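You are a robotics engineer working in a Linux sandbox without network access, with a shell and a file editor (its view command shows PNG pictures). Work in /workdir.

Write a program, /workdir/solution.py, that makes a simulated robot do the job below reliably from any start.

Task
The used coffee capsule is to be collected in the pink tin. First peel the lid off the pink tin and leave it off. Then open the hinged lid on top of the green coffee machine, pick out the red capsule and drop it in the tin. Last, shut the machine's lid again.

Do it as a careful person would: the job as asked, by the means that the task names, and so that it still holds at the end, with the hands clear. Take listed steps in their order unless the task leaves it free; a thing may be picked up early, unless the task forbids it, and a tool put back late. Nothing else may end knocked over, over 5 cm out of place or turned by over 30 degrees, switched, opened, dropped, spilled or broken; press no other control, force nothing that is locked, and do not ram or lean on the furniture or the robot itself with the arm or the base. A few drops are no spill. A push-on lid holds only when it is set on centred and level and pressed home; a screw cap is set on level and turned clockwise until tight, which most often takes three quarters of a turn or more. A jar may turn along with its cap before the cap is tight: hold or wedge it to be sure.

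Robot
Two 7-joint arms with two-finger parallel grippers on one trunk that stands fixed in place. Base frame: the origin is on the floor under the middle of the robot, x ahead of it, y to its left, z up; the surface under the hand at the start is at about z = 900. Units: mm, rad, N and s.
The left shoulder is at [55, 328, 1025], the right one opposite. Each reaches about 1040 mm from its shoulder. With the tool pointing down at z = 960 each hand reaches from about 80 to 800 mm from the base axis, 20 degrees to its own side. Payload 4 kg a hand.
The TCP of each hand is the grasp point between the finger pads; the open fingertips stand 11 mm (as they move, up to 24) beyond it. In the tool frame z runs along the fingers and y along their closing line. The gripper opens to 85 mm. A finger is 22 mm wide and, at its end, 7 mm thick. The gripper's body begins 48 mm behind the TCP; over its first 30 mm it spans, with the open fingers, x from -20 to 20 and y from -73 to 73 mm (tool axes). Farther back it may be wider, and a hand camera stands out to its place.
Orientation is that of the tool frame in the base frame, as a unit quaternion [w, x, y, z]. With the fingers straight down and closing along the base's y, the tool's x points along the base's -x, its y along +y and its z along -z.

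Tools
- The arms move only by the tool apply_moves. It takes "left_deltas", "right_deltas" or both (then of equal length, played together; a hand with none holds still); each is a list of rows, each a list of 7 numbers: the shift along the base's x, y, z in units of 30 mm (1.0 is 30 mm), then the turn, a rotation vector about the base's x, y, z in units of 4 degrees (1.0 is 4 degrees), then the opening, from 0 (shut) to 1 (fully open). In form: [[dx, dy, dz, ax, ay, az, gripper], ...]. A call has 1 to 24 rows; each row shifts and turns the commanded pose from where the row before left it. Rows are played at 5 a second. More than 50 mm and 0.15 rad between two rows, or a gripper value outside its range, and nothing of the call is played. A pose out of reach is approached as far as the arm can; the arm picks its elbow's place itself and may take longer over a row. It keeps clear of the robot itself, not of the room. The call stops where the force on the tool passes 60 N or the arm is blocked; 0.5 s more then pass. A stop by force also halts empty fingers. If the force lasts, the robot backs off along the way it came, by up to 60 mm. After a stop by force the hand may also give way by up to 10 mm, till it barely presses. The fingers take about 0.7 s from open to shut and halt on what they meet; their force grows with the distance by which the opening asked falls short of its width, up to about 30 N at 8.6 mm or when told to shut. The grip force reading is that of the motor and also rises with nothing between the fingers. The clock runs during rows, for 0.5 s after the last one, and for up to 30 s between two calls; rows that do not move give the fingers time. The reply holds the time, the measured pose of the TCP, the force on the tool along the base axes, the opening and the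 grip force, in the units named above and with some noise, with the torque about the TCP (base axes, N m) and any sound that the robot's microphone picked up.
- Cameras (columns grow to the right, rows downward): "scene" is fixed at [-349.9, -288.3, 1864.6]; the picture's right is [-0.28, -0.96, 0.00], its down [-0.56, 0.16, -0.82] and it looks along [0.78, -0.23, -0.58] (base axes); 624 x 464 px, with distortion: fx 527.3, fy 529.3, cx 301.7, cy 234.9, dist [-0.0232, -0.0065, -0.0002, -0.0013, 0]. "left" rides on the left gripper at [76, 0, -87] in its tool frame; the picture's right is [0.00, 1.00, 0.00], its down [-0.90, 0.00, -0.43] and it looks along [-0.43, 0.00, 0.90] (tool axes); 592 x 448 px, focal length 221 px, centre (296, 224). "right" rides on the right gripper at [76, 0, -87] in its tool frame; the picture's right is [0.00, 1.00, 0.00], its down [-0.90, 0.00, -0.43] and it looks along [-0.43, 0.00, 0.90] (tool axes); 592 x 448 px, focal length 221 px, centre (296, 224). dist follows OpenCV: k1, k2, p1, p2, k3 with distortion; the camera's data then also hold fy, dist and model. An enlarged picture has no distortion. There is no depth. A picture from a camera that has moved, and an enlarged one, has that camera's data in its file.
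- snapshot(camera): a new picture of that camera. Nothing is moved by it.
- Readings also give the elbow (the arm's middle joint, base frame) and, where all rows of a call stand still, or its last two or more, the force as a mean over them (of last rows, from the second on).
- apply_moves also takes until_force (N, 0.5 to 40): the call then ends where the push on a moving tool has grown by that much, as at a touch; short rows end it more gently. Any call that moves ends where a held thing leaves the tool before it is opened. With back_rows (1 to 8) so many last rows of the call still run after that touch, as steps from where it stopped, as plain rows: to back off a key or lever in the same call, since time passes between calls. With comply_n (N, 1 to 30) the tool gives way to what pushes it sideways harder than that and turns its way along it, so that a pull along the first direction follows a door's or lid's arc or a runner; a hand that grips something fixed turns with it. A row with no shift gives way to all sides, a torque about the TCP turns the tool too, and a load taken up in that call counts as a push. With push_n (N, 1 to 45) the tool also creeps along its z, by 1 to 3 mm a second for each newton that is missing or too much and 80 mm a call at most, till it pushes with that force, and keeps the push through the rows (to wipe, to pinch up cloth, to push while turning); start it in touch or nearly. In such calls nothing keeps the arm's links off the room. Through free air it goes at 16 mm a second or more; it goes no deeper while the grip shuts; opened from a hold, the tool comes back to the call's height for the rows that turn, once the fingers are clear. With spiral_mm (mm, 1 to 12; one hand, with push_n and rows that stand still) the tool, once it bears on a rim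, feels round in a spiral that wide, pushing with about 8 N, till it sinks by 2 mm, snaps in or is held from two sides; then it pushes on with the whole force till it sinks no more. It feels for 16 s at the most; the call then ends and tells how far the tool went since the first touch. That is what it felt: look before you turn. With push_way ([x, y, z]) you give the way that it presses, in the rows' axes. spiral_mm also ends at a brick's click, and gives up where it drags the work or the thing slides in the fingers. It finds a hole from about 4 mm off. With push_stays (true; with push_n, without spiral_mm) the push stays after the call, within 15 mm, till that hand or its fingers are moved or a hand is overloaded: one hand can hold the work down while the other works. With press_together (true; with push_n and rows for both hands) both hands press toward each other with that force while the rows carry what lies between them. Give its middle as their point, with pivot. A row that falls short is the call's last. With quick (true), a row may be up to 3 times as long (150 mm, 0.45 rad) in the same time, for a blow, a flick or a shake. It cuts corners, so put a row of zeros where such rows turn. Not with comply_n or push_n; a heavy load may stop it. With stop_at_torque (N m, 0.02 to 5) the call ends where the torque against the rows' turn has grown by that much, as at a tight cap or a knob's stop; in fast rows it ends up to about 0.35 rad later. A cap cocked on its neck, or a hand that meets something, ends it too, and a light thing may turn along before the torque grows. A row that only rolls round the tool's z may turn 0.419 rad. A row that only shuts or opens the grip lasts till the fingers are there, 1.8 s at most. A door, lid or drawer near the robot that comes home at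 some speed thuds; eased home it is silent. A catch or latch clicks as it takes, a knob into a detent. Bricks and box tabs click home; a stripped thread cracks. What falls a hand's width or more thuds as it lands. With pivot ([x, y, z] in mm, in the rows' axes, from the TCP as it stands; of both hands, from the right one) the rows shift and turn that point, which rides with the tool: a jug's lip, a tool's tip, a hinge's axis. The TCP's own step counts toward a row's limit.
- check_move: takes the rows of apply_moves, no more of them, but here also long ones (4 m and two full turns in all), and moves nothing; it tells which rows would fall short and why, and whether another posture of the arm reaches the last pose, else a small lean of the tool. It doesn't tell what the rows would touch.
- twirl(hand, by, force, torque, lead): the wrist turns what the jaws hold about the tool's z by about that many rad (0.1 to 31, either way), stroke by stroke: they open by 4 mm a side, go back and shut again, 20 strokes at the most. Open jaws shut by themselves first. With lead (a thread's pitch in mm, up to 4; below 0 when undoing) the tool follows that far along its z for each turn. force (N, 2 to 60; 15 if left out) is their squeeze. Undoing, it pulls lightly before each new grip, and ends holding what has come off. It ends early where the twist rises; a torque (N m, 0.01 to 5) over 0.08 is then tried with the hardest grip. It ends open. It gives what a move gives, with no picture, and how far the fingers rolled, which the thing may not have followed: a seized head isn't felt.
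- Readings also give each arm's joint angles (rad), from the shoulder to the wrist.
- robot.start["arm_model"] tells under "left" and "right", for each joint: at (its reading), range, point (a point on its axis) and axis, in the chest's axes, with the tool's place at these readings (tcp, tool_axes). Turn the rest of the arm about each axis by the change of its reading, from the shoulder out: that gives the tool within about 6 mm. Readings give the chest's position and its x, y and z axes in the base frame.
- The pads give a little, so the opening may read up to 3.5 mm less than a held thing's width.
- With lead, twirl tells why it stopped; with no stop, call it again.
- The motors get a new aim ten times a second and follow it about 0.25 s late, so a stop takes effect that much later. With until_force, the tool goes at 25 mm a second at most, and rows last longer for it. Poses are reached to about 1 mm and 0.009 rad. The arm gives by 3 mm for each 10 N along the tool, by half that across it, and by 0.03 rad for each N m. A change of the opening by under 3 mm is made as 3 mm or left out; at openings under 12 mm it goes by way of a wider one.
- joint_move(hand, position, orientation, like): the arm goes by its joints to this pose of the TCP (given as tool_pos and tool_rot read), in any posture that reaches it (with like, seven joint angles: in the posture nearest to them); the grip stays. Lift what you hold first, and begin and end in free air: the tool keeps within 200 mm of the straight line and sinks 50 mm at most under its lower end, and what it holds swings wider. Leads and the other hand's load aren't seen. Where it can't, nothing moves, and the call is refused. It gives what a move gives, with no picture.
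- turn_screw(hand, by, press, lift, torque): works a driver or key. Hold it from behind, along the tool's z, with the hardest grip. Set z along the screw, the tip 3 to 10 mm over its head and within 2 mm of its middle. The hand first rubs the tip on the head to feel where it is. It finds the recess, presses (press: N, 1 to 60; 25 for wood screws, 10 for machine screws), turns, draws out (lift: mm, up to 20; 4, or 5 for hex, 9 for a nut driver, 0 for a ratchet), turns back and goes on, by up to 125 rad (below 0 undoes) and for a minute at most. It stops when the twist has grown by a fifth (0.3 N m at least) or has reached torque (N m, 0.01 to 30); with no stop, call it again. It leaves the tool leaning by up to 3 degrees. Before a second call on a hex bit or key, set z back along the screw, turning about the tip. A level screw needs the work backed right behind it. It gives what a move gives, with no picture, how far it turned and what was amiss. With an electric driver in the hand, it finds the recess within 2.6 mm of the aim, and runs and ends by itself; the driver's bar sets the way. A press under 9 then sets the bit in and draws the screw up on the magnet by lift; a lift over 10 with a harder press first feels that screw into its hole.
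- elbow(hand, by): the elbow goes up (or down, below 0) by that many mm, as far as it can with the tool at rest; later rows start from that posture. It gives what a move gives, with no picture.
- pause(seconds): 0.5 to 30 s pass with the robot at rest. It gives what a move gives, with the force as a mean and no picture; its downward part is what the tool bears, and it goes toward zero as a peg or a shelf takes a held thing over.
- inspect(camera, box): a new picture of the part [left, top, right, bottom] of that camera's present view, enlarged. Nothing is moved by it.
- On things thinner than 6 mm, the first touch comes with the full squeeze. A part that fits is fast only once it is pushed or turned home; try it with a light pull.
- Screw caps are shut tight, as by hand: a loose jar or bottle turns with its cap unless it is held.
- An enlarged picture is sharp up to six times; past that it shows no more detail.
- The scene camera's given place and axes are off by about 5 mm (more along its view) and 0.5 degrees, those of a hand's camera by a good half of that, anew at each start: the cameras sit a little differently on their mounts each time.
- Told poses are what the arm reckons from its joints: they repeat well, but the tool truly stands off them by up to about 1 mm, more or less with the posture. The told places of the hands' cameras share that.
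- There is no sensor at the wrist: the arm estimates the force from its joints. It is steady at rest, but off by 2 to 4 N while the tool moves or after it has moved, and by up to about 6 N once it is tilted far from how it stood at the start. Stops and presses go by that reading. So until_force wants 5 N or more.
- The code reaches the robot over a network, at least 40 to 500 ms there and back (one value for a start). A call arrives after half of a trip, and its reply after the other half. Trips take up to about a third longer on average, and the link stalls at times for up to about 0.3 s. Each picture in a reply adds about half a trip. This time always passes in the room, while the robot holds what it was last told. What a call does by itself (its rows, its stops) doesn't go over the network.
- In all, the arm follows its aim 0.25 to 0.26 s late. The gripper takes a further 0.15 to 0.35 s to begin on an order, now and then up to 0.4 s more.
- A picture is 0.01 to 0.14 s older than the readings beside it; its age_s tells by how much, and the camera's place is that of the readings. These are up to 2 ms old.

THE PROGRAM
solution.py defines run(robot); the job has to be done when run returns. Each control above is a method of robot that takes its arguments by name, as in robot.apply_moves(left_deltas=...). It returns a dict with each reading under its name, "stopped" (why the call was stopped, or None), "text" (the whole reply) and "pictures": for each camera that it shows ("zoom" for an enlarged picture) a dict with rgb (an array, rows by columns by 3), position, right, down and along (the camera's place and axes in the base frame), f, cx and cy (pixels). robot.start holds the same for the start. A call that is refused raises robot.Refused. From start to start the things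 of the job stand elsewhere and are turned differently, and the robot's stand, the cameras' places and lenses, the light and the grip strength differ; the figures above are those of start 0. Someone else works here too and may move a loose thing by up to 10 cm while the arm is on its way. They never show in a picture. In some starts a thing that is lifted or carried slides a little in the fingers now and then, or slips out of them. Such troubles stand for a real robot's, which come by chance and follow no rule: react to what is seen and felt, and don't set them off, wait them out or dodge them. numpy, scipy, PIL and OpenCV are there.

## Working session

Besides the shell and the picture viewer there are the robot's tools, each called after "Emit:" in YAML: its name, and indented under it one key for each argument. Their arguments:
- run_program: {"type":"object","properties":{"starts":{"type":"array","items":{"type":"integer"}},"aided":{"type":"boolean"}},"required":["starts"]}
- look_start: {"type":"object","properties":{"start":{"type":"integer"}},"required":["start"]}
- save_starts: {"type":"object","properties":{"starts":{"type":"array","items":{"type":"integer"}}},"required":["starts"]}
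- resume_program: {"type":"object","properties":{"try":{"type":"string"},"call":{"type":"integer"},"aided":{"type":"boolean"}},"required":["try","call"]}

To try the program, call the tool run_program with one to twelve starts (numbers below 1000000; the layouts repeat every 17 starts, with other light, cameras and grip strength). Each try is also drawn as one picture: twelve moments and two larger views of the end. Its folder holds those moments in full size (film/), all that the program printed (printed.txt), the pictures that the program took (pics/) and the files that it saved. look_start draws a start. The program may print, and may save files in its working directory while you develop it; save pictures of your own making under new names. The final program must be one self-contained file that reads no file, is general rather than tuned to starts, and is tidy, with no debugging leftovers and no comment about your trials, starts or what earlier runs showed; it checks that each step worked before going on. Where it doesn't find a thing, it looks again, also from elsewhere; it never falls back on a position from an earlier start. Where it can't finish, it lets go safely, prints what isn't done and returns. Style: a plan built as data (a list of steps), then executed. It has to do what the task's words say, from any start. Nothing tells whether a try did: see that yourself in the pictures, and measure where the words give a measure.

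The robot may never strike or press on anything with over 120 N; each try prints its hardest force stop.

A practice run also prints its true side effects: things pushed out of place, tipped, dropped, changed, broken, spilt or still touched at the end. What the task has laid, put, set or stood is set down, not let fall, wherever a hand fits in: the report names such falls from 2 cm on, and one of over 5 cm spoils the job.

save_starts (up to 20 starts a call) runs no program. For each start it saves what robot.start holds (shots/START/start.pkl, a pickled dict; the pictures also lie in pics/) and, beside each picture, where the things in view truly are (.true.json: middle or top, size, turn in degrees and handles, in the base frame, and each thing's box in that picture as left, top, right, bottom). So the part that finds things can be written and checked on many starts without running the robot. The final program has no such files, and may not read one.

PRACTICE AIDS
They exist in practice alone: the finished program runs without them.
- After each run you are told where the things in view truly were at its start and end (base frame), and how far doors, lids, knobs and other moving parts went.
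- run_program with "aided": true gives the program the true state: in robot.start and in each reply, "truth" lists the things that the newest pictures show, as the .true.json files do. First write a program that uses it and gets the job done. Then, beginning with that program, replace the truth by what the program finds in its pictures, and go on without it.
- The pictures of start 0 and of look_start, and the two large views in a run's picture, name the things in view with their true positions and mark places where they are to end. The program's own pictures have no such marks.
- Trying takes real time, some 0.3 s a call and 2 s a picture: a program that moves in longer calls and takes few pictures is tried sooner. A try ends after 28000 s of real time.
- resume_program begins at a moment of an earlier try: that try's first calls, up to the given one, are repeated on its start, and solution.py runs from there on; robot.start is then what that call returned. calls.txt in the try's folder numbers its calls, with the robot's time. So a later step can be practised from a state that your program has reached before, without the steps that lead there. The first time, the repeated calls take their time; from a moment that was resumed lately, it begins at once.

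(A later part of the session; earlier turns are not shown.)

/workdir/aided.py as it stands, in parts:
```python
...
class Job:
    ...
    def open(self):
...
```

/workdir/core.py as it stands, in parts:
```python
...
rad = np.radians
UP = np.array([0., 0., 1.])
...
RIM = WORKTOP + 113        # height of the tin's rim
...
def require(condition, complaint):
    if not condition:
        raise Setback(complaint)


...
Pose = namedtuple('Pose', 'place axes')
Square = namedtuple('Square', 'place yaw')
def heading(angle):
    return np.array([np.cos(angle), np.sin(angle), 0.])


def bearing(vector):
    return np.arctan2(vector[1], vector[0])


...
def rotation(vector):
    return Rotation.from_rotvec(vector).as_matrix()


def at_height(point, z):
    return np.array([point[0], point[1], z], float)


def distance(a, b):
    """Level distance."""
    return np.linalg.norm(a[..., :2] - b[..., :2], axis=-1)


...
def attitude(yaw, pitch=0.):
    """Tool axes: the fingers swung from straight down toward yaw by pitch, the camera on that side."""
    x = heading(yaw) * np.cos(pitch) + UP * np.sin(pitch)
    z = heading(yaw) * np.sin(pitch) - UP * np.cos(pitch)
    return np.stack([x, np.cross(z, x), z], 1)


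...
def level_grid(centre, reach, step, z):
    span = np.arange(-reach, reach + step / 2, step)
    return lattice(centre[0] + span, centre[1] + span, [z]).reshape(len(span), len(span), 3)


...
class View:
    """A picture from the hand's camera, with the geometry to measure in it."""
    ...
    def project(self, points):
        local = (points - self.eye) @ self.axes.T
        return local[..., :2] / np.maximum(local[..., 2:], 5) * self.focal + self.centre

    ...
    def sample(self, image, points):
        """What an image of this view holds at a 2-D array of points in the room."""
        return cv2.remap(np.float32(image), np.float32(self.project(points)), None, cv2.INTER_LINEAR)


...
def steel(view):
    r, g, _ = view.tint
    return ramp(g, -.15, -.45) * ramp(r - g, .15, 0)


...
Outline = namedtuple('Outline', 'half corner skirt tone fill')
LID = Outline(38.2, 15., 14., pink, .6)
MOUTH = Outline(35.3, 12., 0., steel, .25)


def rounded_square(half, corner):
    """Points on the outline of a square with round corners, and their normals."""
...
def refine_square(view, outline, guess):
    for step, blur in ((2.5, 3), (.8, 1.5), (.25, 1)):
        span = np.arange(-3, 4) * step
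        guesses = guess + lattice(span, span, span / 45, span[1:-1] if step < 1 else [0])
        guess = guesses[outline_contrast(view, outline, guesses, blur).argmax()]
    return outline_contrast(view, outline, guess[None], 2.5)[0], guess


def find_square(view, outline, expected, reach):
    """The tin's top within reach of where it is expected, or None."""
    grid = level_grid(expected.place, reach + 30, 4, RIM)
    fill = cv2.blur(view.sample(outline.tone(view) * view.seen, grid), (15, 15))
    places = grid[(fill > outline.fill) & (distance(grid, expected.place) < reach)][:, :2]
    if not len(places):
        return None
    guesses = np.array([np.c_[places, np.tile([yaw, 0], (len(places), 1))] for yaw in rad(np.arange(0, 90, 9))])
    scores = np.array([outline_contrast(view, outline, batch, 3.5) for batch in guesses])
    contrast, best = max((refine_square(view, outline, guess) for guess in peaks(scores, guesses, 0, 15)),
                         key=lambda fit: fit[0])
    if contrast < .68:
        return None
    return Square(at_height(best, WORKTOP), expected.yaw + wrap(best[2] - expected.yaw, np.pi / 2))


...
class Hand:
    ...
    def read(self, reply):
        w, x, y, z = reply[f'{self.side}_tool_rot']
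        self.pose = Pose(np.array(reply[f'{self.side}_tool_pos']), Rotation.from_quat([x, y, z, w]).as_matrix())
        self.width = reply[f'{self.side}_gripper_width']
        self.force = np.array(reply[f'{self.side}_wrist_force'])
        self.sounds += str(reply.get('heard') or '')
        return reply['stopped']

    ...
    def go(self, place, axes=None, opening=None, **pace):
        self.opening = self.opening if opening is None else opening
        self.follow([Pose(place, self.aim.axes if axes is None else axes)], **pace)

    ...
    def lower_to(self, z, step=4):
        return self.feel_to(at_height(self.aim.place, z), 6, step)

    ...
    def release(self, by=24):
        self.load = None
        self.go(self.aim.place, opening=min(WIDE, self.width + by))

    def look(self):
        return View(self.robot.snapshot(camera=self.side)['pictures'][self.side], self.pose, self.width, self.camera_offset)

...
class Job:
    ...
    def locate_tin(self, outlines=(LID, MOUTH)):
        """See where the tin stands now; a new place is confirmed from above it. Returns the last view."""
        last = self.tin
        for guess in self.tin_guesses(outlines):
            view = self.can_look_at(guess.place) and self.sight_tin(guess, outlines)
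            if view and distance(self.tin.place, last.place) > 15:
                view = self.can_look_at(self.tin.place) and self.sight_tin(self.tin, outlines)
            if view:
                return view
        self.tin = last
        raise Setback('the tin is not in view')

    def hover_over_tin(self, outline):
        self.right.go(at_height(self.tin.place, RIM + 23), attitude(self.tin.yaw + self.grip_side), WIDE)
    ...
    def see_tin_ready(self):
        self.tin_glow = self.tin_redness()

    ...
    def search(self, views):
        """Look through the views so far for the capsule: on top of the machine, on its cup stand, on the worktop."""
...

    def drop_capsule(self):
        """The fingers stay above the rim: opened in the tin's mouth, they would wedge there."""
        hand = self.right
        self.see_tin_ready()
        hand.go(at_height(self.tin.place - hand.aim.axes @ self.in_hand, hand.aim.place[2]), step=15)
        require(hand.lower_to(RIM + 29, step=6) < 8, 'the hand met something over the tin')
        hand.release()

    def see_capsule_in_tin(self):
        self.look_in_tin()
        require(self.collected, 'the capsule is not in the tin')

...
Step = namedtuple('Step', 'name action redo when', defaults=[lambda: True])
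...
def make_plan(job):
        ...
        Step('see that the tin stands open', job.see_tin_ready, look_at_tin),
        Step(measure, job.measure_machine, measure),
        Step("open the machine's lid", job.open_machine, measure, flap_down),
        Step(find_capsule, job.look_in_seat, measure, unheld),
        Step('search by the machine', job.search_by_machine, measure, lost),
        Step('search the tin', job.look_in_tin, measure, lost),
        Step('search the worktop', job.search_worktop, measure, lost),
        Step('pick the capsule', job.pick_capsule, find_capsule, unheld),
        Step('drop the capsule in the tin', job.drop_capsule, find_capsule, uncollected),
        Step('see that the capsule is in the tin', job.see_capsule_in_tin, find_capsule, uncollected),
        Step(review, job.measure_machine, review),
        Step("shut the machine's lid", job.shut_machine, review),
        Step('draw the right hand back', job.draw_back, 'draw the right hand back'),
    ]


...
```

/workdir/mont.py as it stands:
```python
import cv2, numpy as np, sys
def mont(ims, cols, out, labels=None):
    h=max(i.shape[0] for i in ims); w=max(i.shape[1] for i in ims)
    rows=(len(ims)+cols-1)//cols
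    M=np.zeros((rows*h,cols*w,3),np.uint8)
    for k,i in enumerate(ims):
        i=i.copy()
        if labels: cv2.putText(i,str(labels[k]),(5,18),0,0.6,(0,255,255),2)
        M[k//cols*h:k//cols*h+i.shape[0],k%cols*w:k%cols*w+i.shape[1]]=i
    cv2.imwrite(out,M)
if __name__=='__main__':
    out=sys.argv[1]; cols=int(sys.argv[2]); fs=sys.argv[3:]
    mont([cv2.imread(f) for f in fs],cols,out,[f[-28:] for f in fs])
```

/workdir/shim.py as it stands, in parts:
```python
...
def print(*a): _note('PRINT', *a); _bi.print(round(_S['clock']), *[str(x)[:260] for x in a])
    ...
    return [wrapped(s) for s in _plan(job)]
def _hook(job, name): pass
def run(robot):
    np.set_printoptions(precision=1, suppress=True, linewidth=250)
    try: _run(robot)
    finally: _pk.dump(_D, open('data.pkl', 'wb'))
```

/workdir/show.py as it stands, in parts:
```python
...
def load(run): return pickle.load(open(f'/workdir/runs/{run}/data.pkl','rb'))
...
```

Emit:
run_program:
  starts: [36,37,39,40,41,47]
  aided: true

```text
start 36: the program ran to its end; ended at 252 s after 127 calls; force stops 0; side effects: none; picture: runs/025_start36/film.png
truly, at the start (base frame, mm): tea tin middle [254.0, -440.0, 956.0], turned -97.0 degrees; capsule lid middle [777.0, -532.0, 1113.0], turned to -0.0 degrees (shut 0.0, open 95.0); lid middle [254.0, -440.0, 1007.0], turned -97.0 degrees; waste knob middle [518.0, 229.0, 908.0], turned to -0.0 degrees (shut 0.0, open 70.0); teacup middle [253.0, -566.0, 931.0], turned -154.0 degrees; espresso cup middle [329.0, -690.0, 928.0], turned -144.0 degrees
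truly, at the end (base frame, mm): tea tin middle [254.0, -440.0, 956.0], turned -97.0 degrees; capsule lid middle [777.0, -532.0, 1113.0], turned to -0.0 degrees (shut 0.0, open 95.0); cup stand middle [739.0, -492.0, 920.0], turned -137.0 degrees; kitchen roll middle [917.0, -437.0, 1040.0], turned -90.0 degrees; waste knob middle [518.0, 229.0, 908.0], turned to -0.0 degrees (shut 0.0, open 70.0); small cup button middle [872.0, -616.0, 1130.0], slid to -0.0 (shut 0.0, open 2.0); large cup button middle [854.0, -633.0, 1130.0], slid to -0.0 (shut 0.0, open 2.0); coffee machine middle [835.0, -595.0, 1014.0], turned -137.0 degrees; small white pot middle [761.0, -562.0, 1445.0], turned -90.0 degrees; charger cord middle [964.0, -504.0, 1079.0]; slatted wooden block middle [953.0, -283.0, 1031.0], turned -91.0 degrees; sweetener box middle [816.0, -559.0, 1451.0], turned -165.0 degrees; lid middle [413.0, -490.0, 909.0], turned -97.0 degrees; honey jar middle [713.0, -615.0, 1471.0], turned -145.0 degrees; kitchen roll holder middle [917.0, -437.0, 1064.0], turned -104.0 degrees; small cream jug middle [868.0, -540.0, 1455.0], turned -118.0 degrees
truly, parts that move: capsule lid turns from 0 (shut) to 95 (open) degrees: -0 at the start, -0 to 95 on the way, -0 at the end; waste knob turns from 0 (shut) to 70 (open) degrees: -0 at the start, -0 to -0 on the way, -0 at the end; frother button slides from 0 (shut) to 2 (open) mm: -0 at the start, -0 to -0 on the way, -0 at the end; small cup button slides from 0 (shut) to 2 (open) mm: -0 at the start, -0 to -0 on the way, -0 at the end; large cup button slides from 0 (shut) to 2 (open) mm: -0 at the start, -0 to -0 on the way, -0 at the end
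139 FAULT drop the capsule 0.6 [338.7, -430.0, 1087.2]
147 Could not drop the capsule in the tin: the held thing left the tool (injected)
251 Done: the capsule is in the open tin and the machine's lid is shut.

start 37: the program ran to its end; ended at 237 s after 125 calls; force stops 0; side effects: none; picture: runs/025_start37/film.png
truly, at the start (base frame, mm): tea tin middle [184.0, -525.0, 956.0], turned 121.0 degrees; capsule lid middle [777.0, -532.0, 1113.0], turned to -0.0 degrees (shut 0.0, open 95.0); lid middle [184.0, -525.0, 1007.0], turned 121.0 degrees; teacup middle [120.0, -707.0, 931.0], turned -154.0 degrees; espresso cup middle [196.0, -831.0, 928.0], turned -144.0 degrees; waste knob middle [518.0, 229.0, 908.0], turned to -0.0 degrees (shut 0.0, open 70.0); espresso cup middle [105.0, -877.0, 928.0], turned 166.0 degrees; saucer middle [-27.0, -737.0, 910.0], turned -164.0 degrees; ramekin middle [260.0, -767.0, 1456.0], turned -165.0 degrees; mild roast coffee capsule middle [3.0, -883.0, 913.0], turned -90.0 degrees; mild roast coffee capsule middle [20.0, -942.0, 913.0], turned -90.0 degrees; dark roast coffee capsule middle [-56.0, -899.0, 913.0], turned -90.0 degrees; strawberry jam jar middle [368.0, -748.0, 1484.0], turned -165.0 degrees; decaf coffee capsule middle [-116.0, -916.0, 913.0], turned -90.0 degrees
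truly, at the end (base frame, mm): tea tin middle [183.0, -526.0, 956.0], turned 120.0 degrees; capsule lid middle [777.0, -532.0, 1113.0], turned to -0.0 degrees (shut 0.0, open 95.0);  coffee capsule middle [197.0, -530.0, 917.0], turned 132.0 degrees; cup stand middle [739.0, -492.0, 920.0], turned -137.0 degrees; kitchen roll middle [917.0, -437.0, 1040.0], turned -90.0 degrees; waste knob middle [518.0, 229.0, 908.0], turned to -0.0 degrees (shut 0.0, open 70.0); large cup button middle [854.0, -633.0, 1130.0], slid to -0.0 (shut 0.0, open 2.0); small cup button middle [872.0, -616.0, 1130.0], slid to -0.0 (shut 0.0, open 2.0); coffee machine middle [835.0, -595.0, 1014.0], turned -137.0 degrees; small white pot middle [761.0, -562.0, 1445.0], turned -90.0 degrees; charger cord middle [964.0, -504.0, 1079.0]; slatted wooden block middle [953.0, -283.0, 1031.0], turned -91.0 degrees; sweetener box middle [816.0, -559.0, 1451.0], turned -165.0 degrees; honey jar middle [713.0, -615.0, 1471.0], turned -145.0 degrees; kitchen roll holder middle [917.0, -437.0, 1064.0], turned -104.0 degrees; small cream jug middle [868.0, -540.0, 1455.0], turned -118.0 degrees
truly, parts that move: capsule lid turns from 0 (shut) to 95 (open) degrees: -0 at the start, -0 to 94.8 on the way, -0 at the end; waste knob turns from 0 (shut) to 70 (open) degrees: -0 at the start, -0 to -0 on the way, -0 at the end; frother button slides from 0 (shut) to 2 (open) mm: -0 at the start, -0 to -0 on the way, -0 at the end; small cup button slides from 0 (shut) to 2 (open) mm: -0 at the start, -0 to -0 on the way, -0 at the end; large cup button slides from 0 (shut) to 2 (open) mm: -0 at the start, -0 to -0 on the way, -0 at the end
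147 FAULT drop the capsule 0.24 [496.2, -472.0, 1107.6]
154 Could not drop the capsule in the tin: the held thing left the tool (injected)
237 Done: the capsule is in the open tin and the machine's lid is shut.

start 39: the program ran to its end; ended at 356 s after 233 calls; force stops 0; side effects: none; picture: runs/025_start39/film.png
truly, at the start (base frame, mm): tea tin middle [438.0, -554.0, 956.0], turned 44.0 degrees; capsule lid middle [777.0, -532.0, 1113.0], turned to -0.0 degrees (shut 0.0, open 95.0); lid middle [438.0, -554.0, 1007.0], turned 44.0 degrees; waste knob middle [518.0, 229.0, 908.0], turned to -0.0 degrees (shut 0.0, open 70.0); teacup middle [362.0, -707.0, 931.0], turned -154.0 degrees
truly, at the end (base frame, mm): tea tin middle [436.0, -551.0, 956.0], turned 28.0 degrees; capsule lid middle [813.0, -571.0, 1194.0], turned to 94.7 degrees (shut 0.0, open 95.0);  coffee capsule middle [105.0, 135.0, 59.0], turned 175.0 degrees; waste knob middle [518.0, 229.0, 908.0], turned to -0.0 degrees (shut 0.0, open 70.0)
truly, parts that move: capsule lid turns from 0 (shut) to 95 (open) degrees: -0 at the start, -0 to 94.9 on the way, 94.7 at the end; waste knob turns from 0 (shut) to 70 (open) degrees: -0 at the start, -0 to -0 on the way, -0 at the end; large cup button slides from 0 (shut) to 2 (open) mm: -0 at the start, -0 to -0 on the way, -0 at the end; small cup button slides from 0 (shut) to 2 (open) mm: -0 at the start, -0 to -0 on the way, -0 at the end; frother button slides from 0 (shut) to 2 (open) mm: -0 at the start, -0 to -0 on the way, -0 at the end
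133 FAULT drop the capsule 0.86 [397.3, -526.4, 1074.6]
141 Could not drop the capsule in the tin: the held thing left the tool (injected)
182 Could not search the worktop: the capsule is not in view
226 Could not search the worktop: the capsule is not in view
271 Could not search the worktop: the capsule is not in view
312 Could not search the worktop: the capsule is not in view
351 Could not search the worktop: the capsule is not in view
356 Not done: the capsule is not in the tin; the machine's lid is not shut

start 40: the program ran to its end; ended at 252 s after 143 calls; force stops 0; side effects: none; picture: runs/025_start40/film.png
truly, at the start (base frame, mm): tea tin middle [406.0, -542.0, 956.0], turned -124.0 degrees; capsule lid middle [777.0, -532.0, 1113.0], turned to -0.0 degrees (shut 0.0, open 95.0); lid middle [406.0, -542.0, 1007.0], turned -124.0 degrees; waste knob middle [518.0, 229.0, 908.0], turned to -0.0 degrees (shut 0.0, open 70.0); teacup middle [253.0, -624.0, 931.0], turned -154.0 degrees
truly, at the end (base frame, mm): tea tin middle [409.0, -543.0, 956.0], turned -123.0 degrees; capsule lid middle [777.0, -532.0, 1113.0], turned to -0.0 degrees (shut 0.0, open 95.0); cup stand middle [739.0, -492.0, 920.0], turned -137.0 degrees; lid middle [509.0, -370.0, 909.0], turned -153.0 degrees; kitchen roll middle [917.0, -437.0, 1040.0], turned -90.0 degrees; large cup button middle [854.0, -633.0, 1130.0], slid to -0.0 (shut 0.0, open 2.0); small cup button middle [872.0, -616.0, 1130.0], slid to -0.0 (shut 0.0, open 2.0); waste knob middle [518.0, 229.0, 908.0], turned to -0.0 degrees (shut 0.0, open 70.0); coffee machine middle [835.0, -595.0, 1014.0], turned -137.0 degrees; small white pot middle [761.0, -562.0, 1445.0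], turned -90.0 degrees; charger cord middle [964.0, -504.0, 1079.0]; slatted wooden block middle [953.0, -283.0, 1031.0], turned -91.0 degrees; sweetener box middle [816.0, -559.0, 1451.0], turned -165.0 degrees; honey jar middle [713.0, -615.0, 1471.0], turned -145.0 degrees; kitchen roll holder middle [917.0, -437.0, 1064.0], turned -104.0 degrees; small cream jug middle [868.0, -540.0, 1455.0], turned -118.0 degrees
truly, parts that move: capsule lid turns from 0 (shut) to 95 (open) degrees: -0 at the start, -0 to 94.9 on the way, -0 at the end; waste knob turns from 0 (shut) to 70 (open) degrees: -0 at the start, -0 to -0 on the way, -0 at the end; frother button slides from 0 (shut) to 2 (open) mm: -0 at the start, -0 to -0 on the way, -0 at the end; small cup button slides from 0 (shut) to 2 (open) mm: -0 at the start, -0 to -0 on the way, -0 at the end; large cup button slides from 0 (shut) to 2 (open) mm: -0 at the start, -0 to -0 on the way, -0 at the end
146 FAULT drop the capsule 0.53 [469.0, -501.5, 1090.2]
153 Could not drop the capsule in the tin: the held thing left the tool (injected)
252 Done: the capsule is in the open tin and the machine's lid is shut.

start 41: the program ran to its end; ended at 190 s after 97 calls; force stops 0; side effects: none; picture: runs/025_start41/film.png
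truly, at the start (base frame, mm): tea tin middle [409.0, -442.0, 956.0], turned 179.0 degrees; capsule lid middle [777.0, -532.0, 1113.0], turned to -0.0 degrees (shut 0.0, open 95.0); lid middle [409.0, -442.0, 1007.0], turned 179.0 degrees; waste knob middle [518.0, 229.0, 908.0], turned to -0.0 degrees (shut 0.0, open 70.0); teacup middle [253.0, -650.0, 931.0], turned -154.0 degrees
truly, at the end (base frame, mm): tea tin middle [408.0, -442.0, 956.0], turned 179.0 degrees; capsule lid middle [777.0, -532.0, 1113.0], turned to -0.0 degrees (shut 0.0, open 95.0); cup stand middle [739.0, -492.0, 920.0], turned -137.0 degrees; kitchen roll middle [917.0, -437.0, 1040.0], turned -90.0 degrees; waste knob middle [518.0, 229.0, 908.0], turned to -0.0 degrees (shut 0.0, open 70.0); large cup button middle [854.0, -633.0, 1130.0], slid to -0.0 (shut 0.0, open 2.0); small cup button middle [872.0, -616.0, 1130.0], slid to -0.0 (shut 0.0, open 2.0); coffee machine middle [835.0, -595.0, 1014.0], turned -137.0 degrees; small white pot middle [761.0, -562.0, 1445.0], turned -90.0 degrees; charger cord middle [964.0, -504.0, 1079.0]; slatted wooden block middle [953.0, -283.0, 1031.0], turned -91.0 degrees; sweetener box middle [816.0, -559.0, 1451.0], turned -165.0 degrees; honey jar middle [713.0, -615.0, 1471.0], turned -145.0 degrees; kitchen roll holder middle [917.0, -437.0, 1064.0], turned -104.0 degrees; small cream jug middle [868.0, -540.0, 1455.0], turned -118.0 degrees; ristretto coffee capsule middle [816.0, -559.0, 1482.0], turned -90.0 degrees
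truly, parts that move: capsule lid turns from 0 (shut) to 95 (open) degrees: -0 at the start, -0 to 94.4 on the way, -0 at the end; waste knob turns from 0 (shut) to 70 (open) degrees: -0 at the start, -0 to -0 on the way, -0 at the end; frother button slides from 0 (shut) to 2 (open) mm: -0 at the start, -0 to -0 on the way, -0 at the end; large cup button slides from 0 (shut) to 2 (open) mm: -0 at the start, -0 to -0 on the way, -0 at the end; small cup button slides from 0 (shut) to 2 (open) mm: -0 at the start, -0 to -0 on the way, -0 at the end
131 FAULT drop the capsule 0.9 [365.6, -429.3, 1074.7]
139 Could not drop the capsule in the tin: the held thing left the tool (injected)
190 Done: the capsule is in the open tin and the machine's lid is shut.

start 47: the program ran to its end; ended at 213 s after 116 calls; force stops 0; side effects: none; picture: runs/025_start47/film.png
truly, at the start (base frame, mm): tea tin middle [123.0, -521.0, 956.0], turned -104.0 degrees; capsule lid middle [777.0, -532.0, 1113.0], turned to -0.0 degrees (shut 0.0, open 95.0); lid middle [123.0, -521.0, 1007.0], turned -104.0 degrees; teacup middle [204.0, -707.0, 931.0], turned -154.0 degrees; saucer middle [57.0, -737.0, 910.0], turned -164.0 degrees; waste knob middle [518.0, 229.0, 908.0], turned to -0.0 degrees (shut 0.0, open 70.0); espresso cup middle [281.0, -831.0, 928.0], turned -144.0 degrees; espresso cup middle [189.0, -877.0, 928.0], turned 166.0 degrees; mild roast coffee capsule middle [87.0, -883.0, 913.0], turned -90.0 degrees; ramekin middle [260.0, -767.0, 1456.0], turned -165.0 degrees; dark roast coffee capsule middle [28.0, -899.0, 913.0], turned -90.0 degrees; mild roast coffee capsule middle [104.0, -942.0, 913.0], turned -90.0 degrees; decaf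 coffee capsule middle [-32.0, -916.0, 913.0], turned -90.0 degrees; dark roast coffee capsule middle [44.0, -959.0, 913.0], turned -90.0 degrees; strawberry jam jar middle [368.0, -748.0, 1484.0], turned -165.0 degrees; decaf coffee capsule middle [-16.0, -976.0, 913.0], turned -90.0 degrees
truly, at the end (base frame, mm): tea tin middle [122.0, -521.0, 956.0], turned -119.0 degrees; capsule lid middle [777.0, -532.0, 1113.0], turned to -0.0 degrees (shut 0.0, open 95.0); cup stand middle [739.0, -492.0, 920.0], turned -137.0 degrees; kitchen roll middle [917.0, -437.0, 1040.0], turned -90.0 degrees; waste knob middle [518.0, 229.0, 908.0], turned to -0.0 degrees (shut 0.0, open 70.0); large cup button middle [854.0, -633.0, 1130.0], slid to -0.0 (shut 0.0, open 2.0); small cup button middle [872.0, -616.0, 1130.0], slid to -0.0 (shut 0.0, open 2.0); coffee machine middle [835.0, -595.0, 1014.0], turned -137.0 degrees; small white pot middle [761.0, -562.0, 1445.0], turned -90.0 degrees; charger cord middle [964.0, -504.0, 1079.0]; slatted wooden block middle [953.0, -283.0, 1031.0], turned -91.0 degrees; sweetener box middle [816.0, -559.0, 1451.0], turned -165.0 degrees; honey jar middle [713.0, -615.0, 1471.0], turned -145.0 degrees; kitchen roll holder middle [917.0, -437.0, 1064.0], turned -104.0 degrees; small cream jug middle [868.0, -540.0, 1455.0], turned -118.0 degrees; ristretto coffee capsule middle [816.0, -559.0, 1482.0], turned -90.0 degrees
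truly, parts that move: capsule lid turns from 0 (shut) to 95 (open) degrees: -0 at the start, -0 to 95 on the way, -0 at the end; waste knob turns from 0 (shut) to 70 (open) degrees: -0 at the start, -0 to -0 on the way, -0 at the end; small cup button slides from 0 (shut) to 2 (open) mm: -0 at the start, -0 to -0 on the way, -0 at the end; large cup button slides from 0 (shut) to 2 (open) mm: -0 at the start, -0 to -0 on the way, -0 at the end; frother button slides from 0 (shut) to 2 (open) mm: -0 at the start, -0 to -0 on the way, -0 at the end
127 FAULT drop the capsule 0.1 [562.5, -462.1, 1114.8]
133 Could not drop the capsule in the tin: the held thing left the tool (injected)
213 Done: the capsule is in the open tin and the machine's lid is shut.
```

```bash
cd /workdir && cat > fl.py <<'E'
import glob,re,sys
for f in sorted(glob.glob(f'/workdir/runs/{sys.argv[1]}_start*/log.txt')):
    t=open(f).read()
    if 'Could not' not in t: continue
    print('==',f.split('/')[-2], *re.findall(r'PRINT (FAULT.*)',t))
    t=t[t.index('Could not'):]; last=None
    for l in t.split('\n'):
        m=re.search(r"look \d+ (\w+).*coffee capsule', (\[[^\]]*\]), ([-\d.]+), (\d+)",l)
        if m and m[2]!=last: last=m[2]; print('   ',m[1],m[2],m[3],m[4])
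        if l.startswith('STEP'): step=l[5:]
        m=re.match(r'\s+(\d+) r ([\d.]+) \[([^\]]*)\] F \[([^\]]*)\] w ([\d.]+)',l)
        if m and 'step' in dir() and step.startswith('pick the') and float(m[5])<45 and pw>45: print('    grip',m[3],m[5])
        if m: pw=float(m[5])
E
python fl.py 025
```

```text
== 025_start36 FAULT drop the capsule 0.6 [338.7, -430.0, 1087.2]
    sight_capsule [398.0, -429.0, 913.0] 123.0 180
    grip  395.5 -426.6  942.5 33.5
    sight_tin [227.0, -423.0, 1049.0] 107.0 160
    sight_tin [265.0, -432.0, 917.0] 177.0 180
== 025_start37 FAULT drop the capsule 0.24 [496.2, -472.0, 1107.6]
    sight_capsule [544.0, -547.0, 913.0] -94.0 0
    grip  549.1 -549.2  923.5 33.3
    sight_tin [156.0, -488.0, 1063.0] -130.0 20
    sight_tin [197.0, -530.0, 917.0] 132.0 104
== 025_start39 FAULT drop the capsule 0.86 [397.3, -526.4, 1074.6]
    sight_capsule [105.0, 135.0, 59.0] 175.0 104
== 025_start40 FAULT drop the capsule 0.53 [469.0, -501.5, 1090.2]
    sight_capsule [438.0, -479.0, 913.0] -131.0 104
    grip  442.2 -472.9  928.  26.6
    sight_tin [374.0, -523.0, 1063.0] 152.0 89
    sight_tin [408.0, -542.0, 917.0] 58.0 180
== 025_start41 FAULT drop the capsule 0.9 [365.6, -429.3, 1074.7]
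    sight_capsule [416.0, -429.0, 917.0] -69.0 0
== 025_start47 FAULT drop the capsule 0.1 [562.5, -462.1, 1114.8]
    sight_capsule [631.0, -469.0, 913.0] -96.0 0
    grip  634.1 -467.2  923.  32.8
    sight_tin [106.0, -478.0, 1064.0] 179.0 20
    sight_tin [101.0, -522.0, 917.0] -20.0 104
```

```bash
cd /workdir && cat > t16.py <<'E'
from core import *
import pickle,glob
from mont import mont
np.set_printoptions(precision=2,suppress=True,linewidth=200)
ims=[]
for f in sorted(glob.glob('runs/01[456]_start*/data.pkl')):
    D=pickle.load(open(f,'rb'))
    for d in D:
        if d['tag']=='open_close':
            v=View(d['pic'],Pose(*d['pose']),d['width'],np.zeros(3))
            t=d['truth']['tea tin']; c=np.array(t['centre'],float)
            g=np.array([c[0],c[1],rad(t['yaw']),0])
            s,b=refine_square(v,MOUTH,g)
            pts,n=rounded_square(MOUTH.half,MOUTH.corner); P=pts@rotation(UP*b[2]).T+[b[0],b[1],RIM]
            seen=v.sample(v.seen,P[None])[0]
            grid=level_grid(c,30,4,RIM); fill=cv2.blur(v.sample(steel(v)*v.seen,grid),(15,15))[7,7]
            print(f.split('/')[1],round(float(s),2),'seen',round(float(seen.mean()),2),'norm',round(float((s-.3*(1-seen.mean()))/seen.mean()),2),b[:2]-g[:2],np.degrees(b[2]-g[2]).round(1),'fill',round(float(fill),2))
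            im=(d['pic']['rgb'][:,:,::-1]*(.5+.5*v.seen[...,None])).astype(np.uint8).copy()
            for p in v.project(P): cv2.circle(im,(int(p[0]),int(p[1])),1,(0,255,0),-1)
            ims.append(im[130:400,146:446])
mont(ims[:12],4,'m.png')
E
python t16.py
```

```text
014_start16 0.72 seen 0.75 norm 0.86 [0.8  1.05] 2.4 fill 0.23
015_start0 0.75 seen 0.75 norm 0.9 [ 0.9  -1.75] 1.1 fill 0.18
015_start1 0.73 seen 0.75 norm 0.88 [1.4  0.65] -0.3 fill 0.15
015_start2 0.72 seen 0.82 norm 0.81 [ 7.8 -1.3] 4.7 fill 0.14
015_start3 0.73 seen 0.75 norm 0.88 [-0.25  4.35] 2.4 fill 0.23
015_start5 0.74 seen 0.75 norm 0.89 [-0.25 -2.25] -1.0 fill 0.19
016_start10 0.73 seen 0.75 norm 0.88 [-3.05 -0.25] 3.2 fill 0.22
016_start11 0.7 seen 0.81 norm 0.79 [4.6  8.05] -2.4 fill 0.37
016_start12 0.76 seen 0.8 norm 0.88 [ 3.05 -0.55] 0.6 fill 0.25
016_start13 0.76 seen 0.8 norm 0.87 [-1.4  2.6] 0.2 fill 0.24
016_start14 0.74 seen 0.77 norm 0.87 [-1.1   0.05] -1.1 fill 0.26
016_start15 0.73 seen 0.8 norm 0.84 [ 1.15 -1.85] 0.0 fill 0.27
016_start21 0.74 seen 0.78 norm 0.87 [ 3.3  -3.45] -1.3 fill 0.18
016_start6 0.81 seen 0.77 norm 0.96 [1.45 1.35] 1.8 fill 0.26
016_start7 0.74 seen 0.75 norm 0.89 [-0.3  -2.75] 1.0 fill 0.26
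016_start8 0.75 seen 0.79 norm 0.87 [ 5.5 -3.3] -2.0 fill 0.16
016_start9 0.73 seen 0.8 norm 0.84 [ 0.9  -2.65] 0.6 fill 0.3
```

View /workdir/m.png

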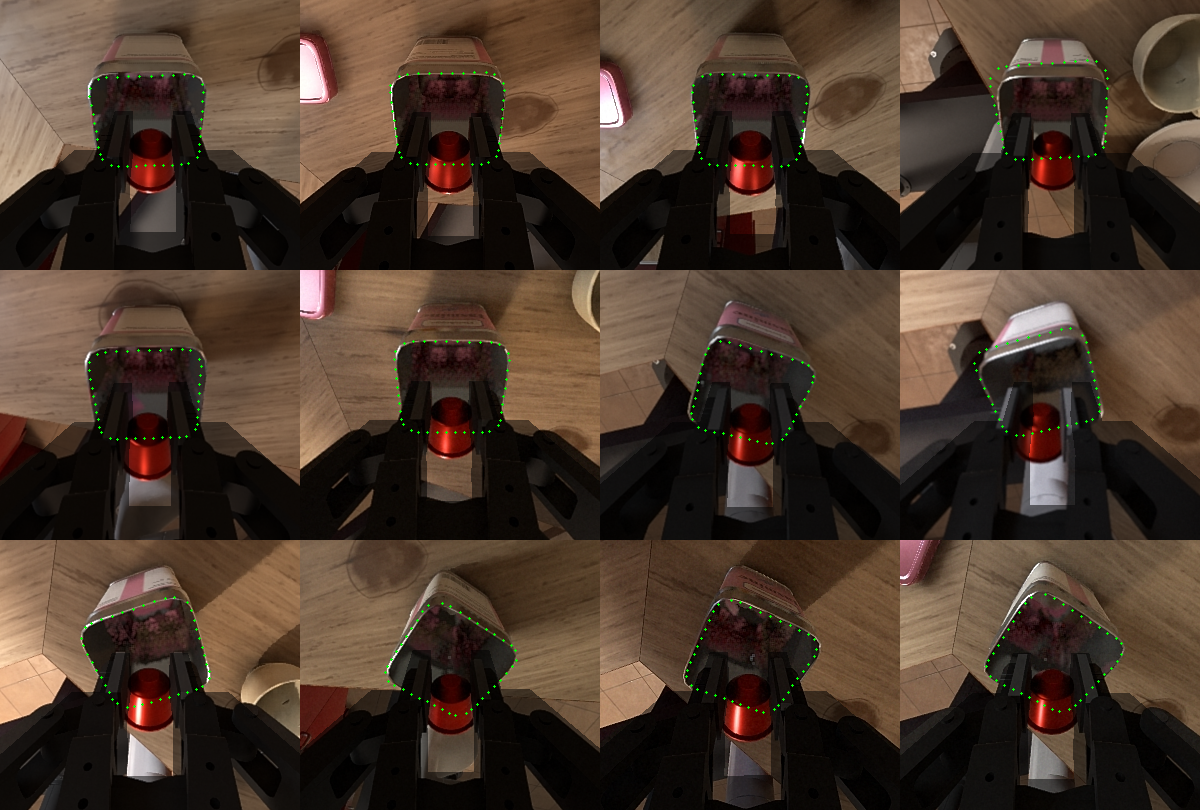

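```bash
cd /workdir && cat > t17.py <<'E'
from core import *
import pickle,glob
np.set_printoptions(precision=2,suppress=True,linewidth=200)
rng=np.random.default_rng(0); bad=[]
for f in sorted(glob.glob('runs/01[456]_start*/data.pkl')):
    D=pickle.load(open(f,'rb'))
    for d in D:
        if d['tag']=='open_close':
            v=View(d['pic'],Pose(*d['pose']),d['width'],np.zeros(3))
            t=d['truth']['tea tin']; c=np.array(t['centre'],float)
            g=np.array([c[0],c[1],rad(t['yaw']),0])
            s,b=refine_square(v,MOUTH,g)
            # emulate a shifted tin: shift the guess ahead / sideways (seen share differs, so normalise)
            out=[]
            for k in range(12):
                gg=g+[*(rng.uniform(25,100)*heading(rng.uniform(0,7))[:2]),0,0]
                s2,b2=refine_square(v,MOUTH,gg)
                pts,n=rounded_square(MOUTH.half,MOUTH.corner); P=pts@rotation(UP*b2[2]).T+[b2[0],b2[1],RIM]
                seen=v.sample(v.seen,P[None])[0].mean()
                if seen>.6: out.append((s2-.3*(1-seen))/seen*.77+.3*.23)
            bad+=out; print(f.split('/')[1],round(float(s),2),np.round(sorted(out)[-3:],2))
print(np.percentile(bad,[50,90,99,100]))
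E
python t17.py
```

```text
014_start16 0.72 [0.45 0.46 0.48]
015_start0 0.75 [0.38 0.4  0.54]
015_start1 0.73 [0.51 0.53 0.58]
015_start2 0.72 [0.49 0.56 0.57]
015_start3 0.73 [0.41 0.43 0.55]
015_start5 0.74 [0.5  0.51 0.51]
016_start10 0.73 [0.38 0.46 0.62]
016_start11 0.7 [0.44 0.45 0.46]
016_start12 0.76 [0.46 0.48 0.64]
016_start13 0.76 [0.43 0.44 0.52]
016_start14 0.74 [0.43 0.49 0.53]
016_start15 0.73 [0.44 0.45 0.46]
016_start21 0.74 [0.48 0.56 0.57]
016_start6 0.81 [0.42 0.43 0.51]
016_start7 0.74 [0.48 0.56 0.61]
016_start8 0.75 [0.47 0.49 0.55]
016_start9 0.73 [0.43 0.43 0.58]
[0.38 0.51 0.61 0.64]
```

```bash
cd /workdir && python - <<'E'
s=open('core.py').read()
old=s[s.index("    def drop_capsule(self):"):s.index("    def see_capsule_in_tin")]
new='''    def carry_capsule(self):
        hand = self.right
        axes = attitude(bearing(self.tin.place - hand.shoulder), rad(20))
        hand.go(at_height(self.tin.place - axes @ self.in_hand, RIM + 62), axes, step=25)

    def aim_capsule(self):
        """The hand hides part of the tin from here; in doubt it draws back for a full view."""
        place, yaw = self.tin
        contrast, seen = refine_square(self.right.look(), MOUTH, np.array([*place[:2], yaw, 0]))
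        if contrast < CLEAR_OUTLINE or distance(seen, place) > 7:
            self.see_tin_ready()
            self.carry_capsule()

    def drop_capsule(self):
        """The fingers stay above the rim: opened in the tin's mouth, they would wedge there."""
        require(self.right.lower_to(RIM + 29, step=6) < 8, 'the hand met something over the tin')
        self.right.release()

'''
s=s.replace(old,new)
s=s.replace("if contrast < .68:","if contrast < CLEAR_OUTLINE:")
s=s.replace("MOUTH = Outline(35.3, 12., 0., steel, .25)\n","MOUTH = Outline(35.3, 12., 0., steel, .25)\nCLEAR_OUTLINE = .68\n")
s=s.replace("""        Step('drop the capsule in the tin',""","""        Step('carry the capsule to the tin', job.carry_capsule, find_capsule, uncollected),
        Step('see that the tin is beneath it', job.aim_capsule, find_capsule, uncollected),
        Step('drop the capsule in the tin',""")
s=s.replace('''        """See where the tin stands now; a new place is confirmed from above it. Returns the last view."""
''','''        """See where the tin stands now, and return the view. Where someone else has put it, it is to stay."""
''')
s=s.replace("""            if view:
                return view
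        self.tin = last
""","""            if view:
                if self.home and distance(self.tin.place, last.place) > 40:
                    self.home = self.tin
                return view
        self.tin = last
""")
open('core.py','w').write(s)
f=open('fault.py').read()
f+='''
def _hook(job, name):
    for f in list(_MOVES):
        if name.startswith(f[0]):
            _MOVES.remove(f); print('FAULT belief', name, f[1])
            job.tin = Square(job.tin.place + f[1], job.tin.yaw + .3)
_MOVES = []
'''
open('fault.py','w').write(f)
E
(cat core.py shim.py fault.py; cat <<'E'
def _faults(rnd):
    _MOVES.append((rnd.choice(['take the tin to', 'carry the capsule', 'carry the capsule']), rnd.uniform(40, 100) * heading(rnd.uniform(0, 6.3))))
    return [('lay the lid', 'lay_aside', 4, rnd.random(), 1.)]
E
) > solution.py; python -c "import solution"
```

```text
(no output)
```

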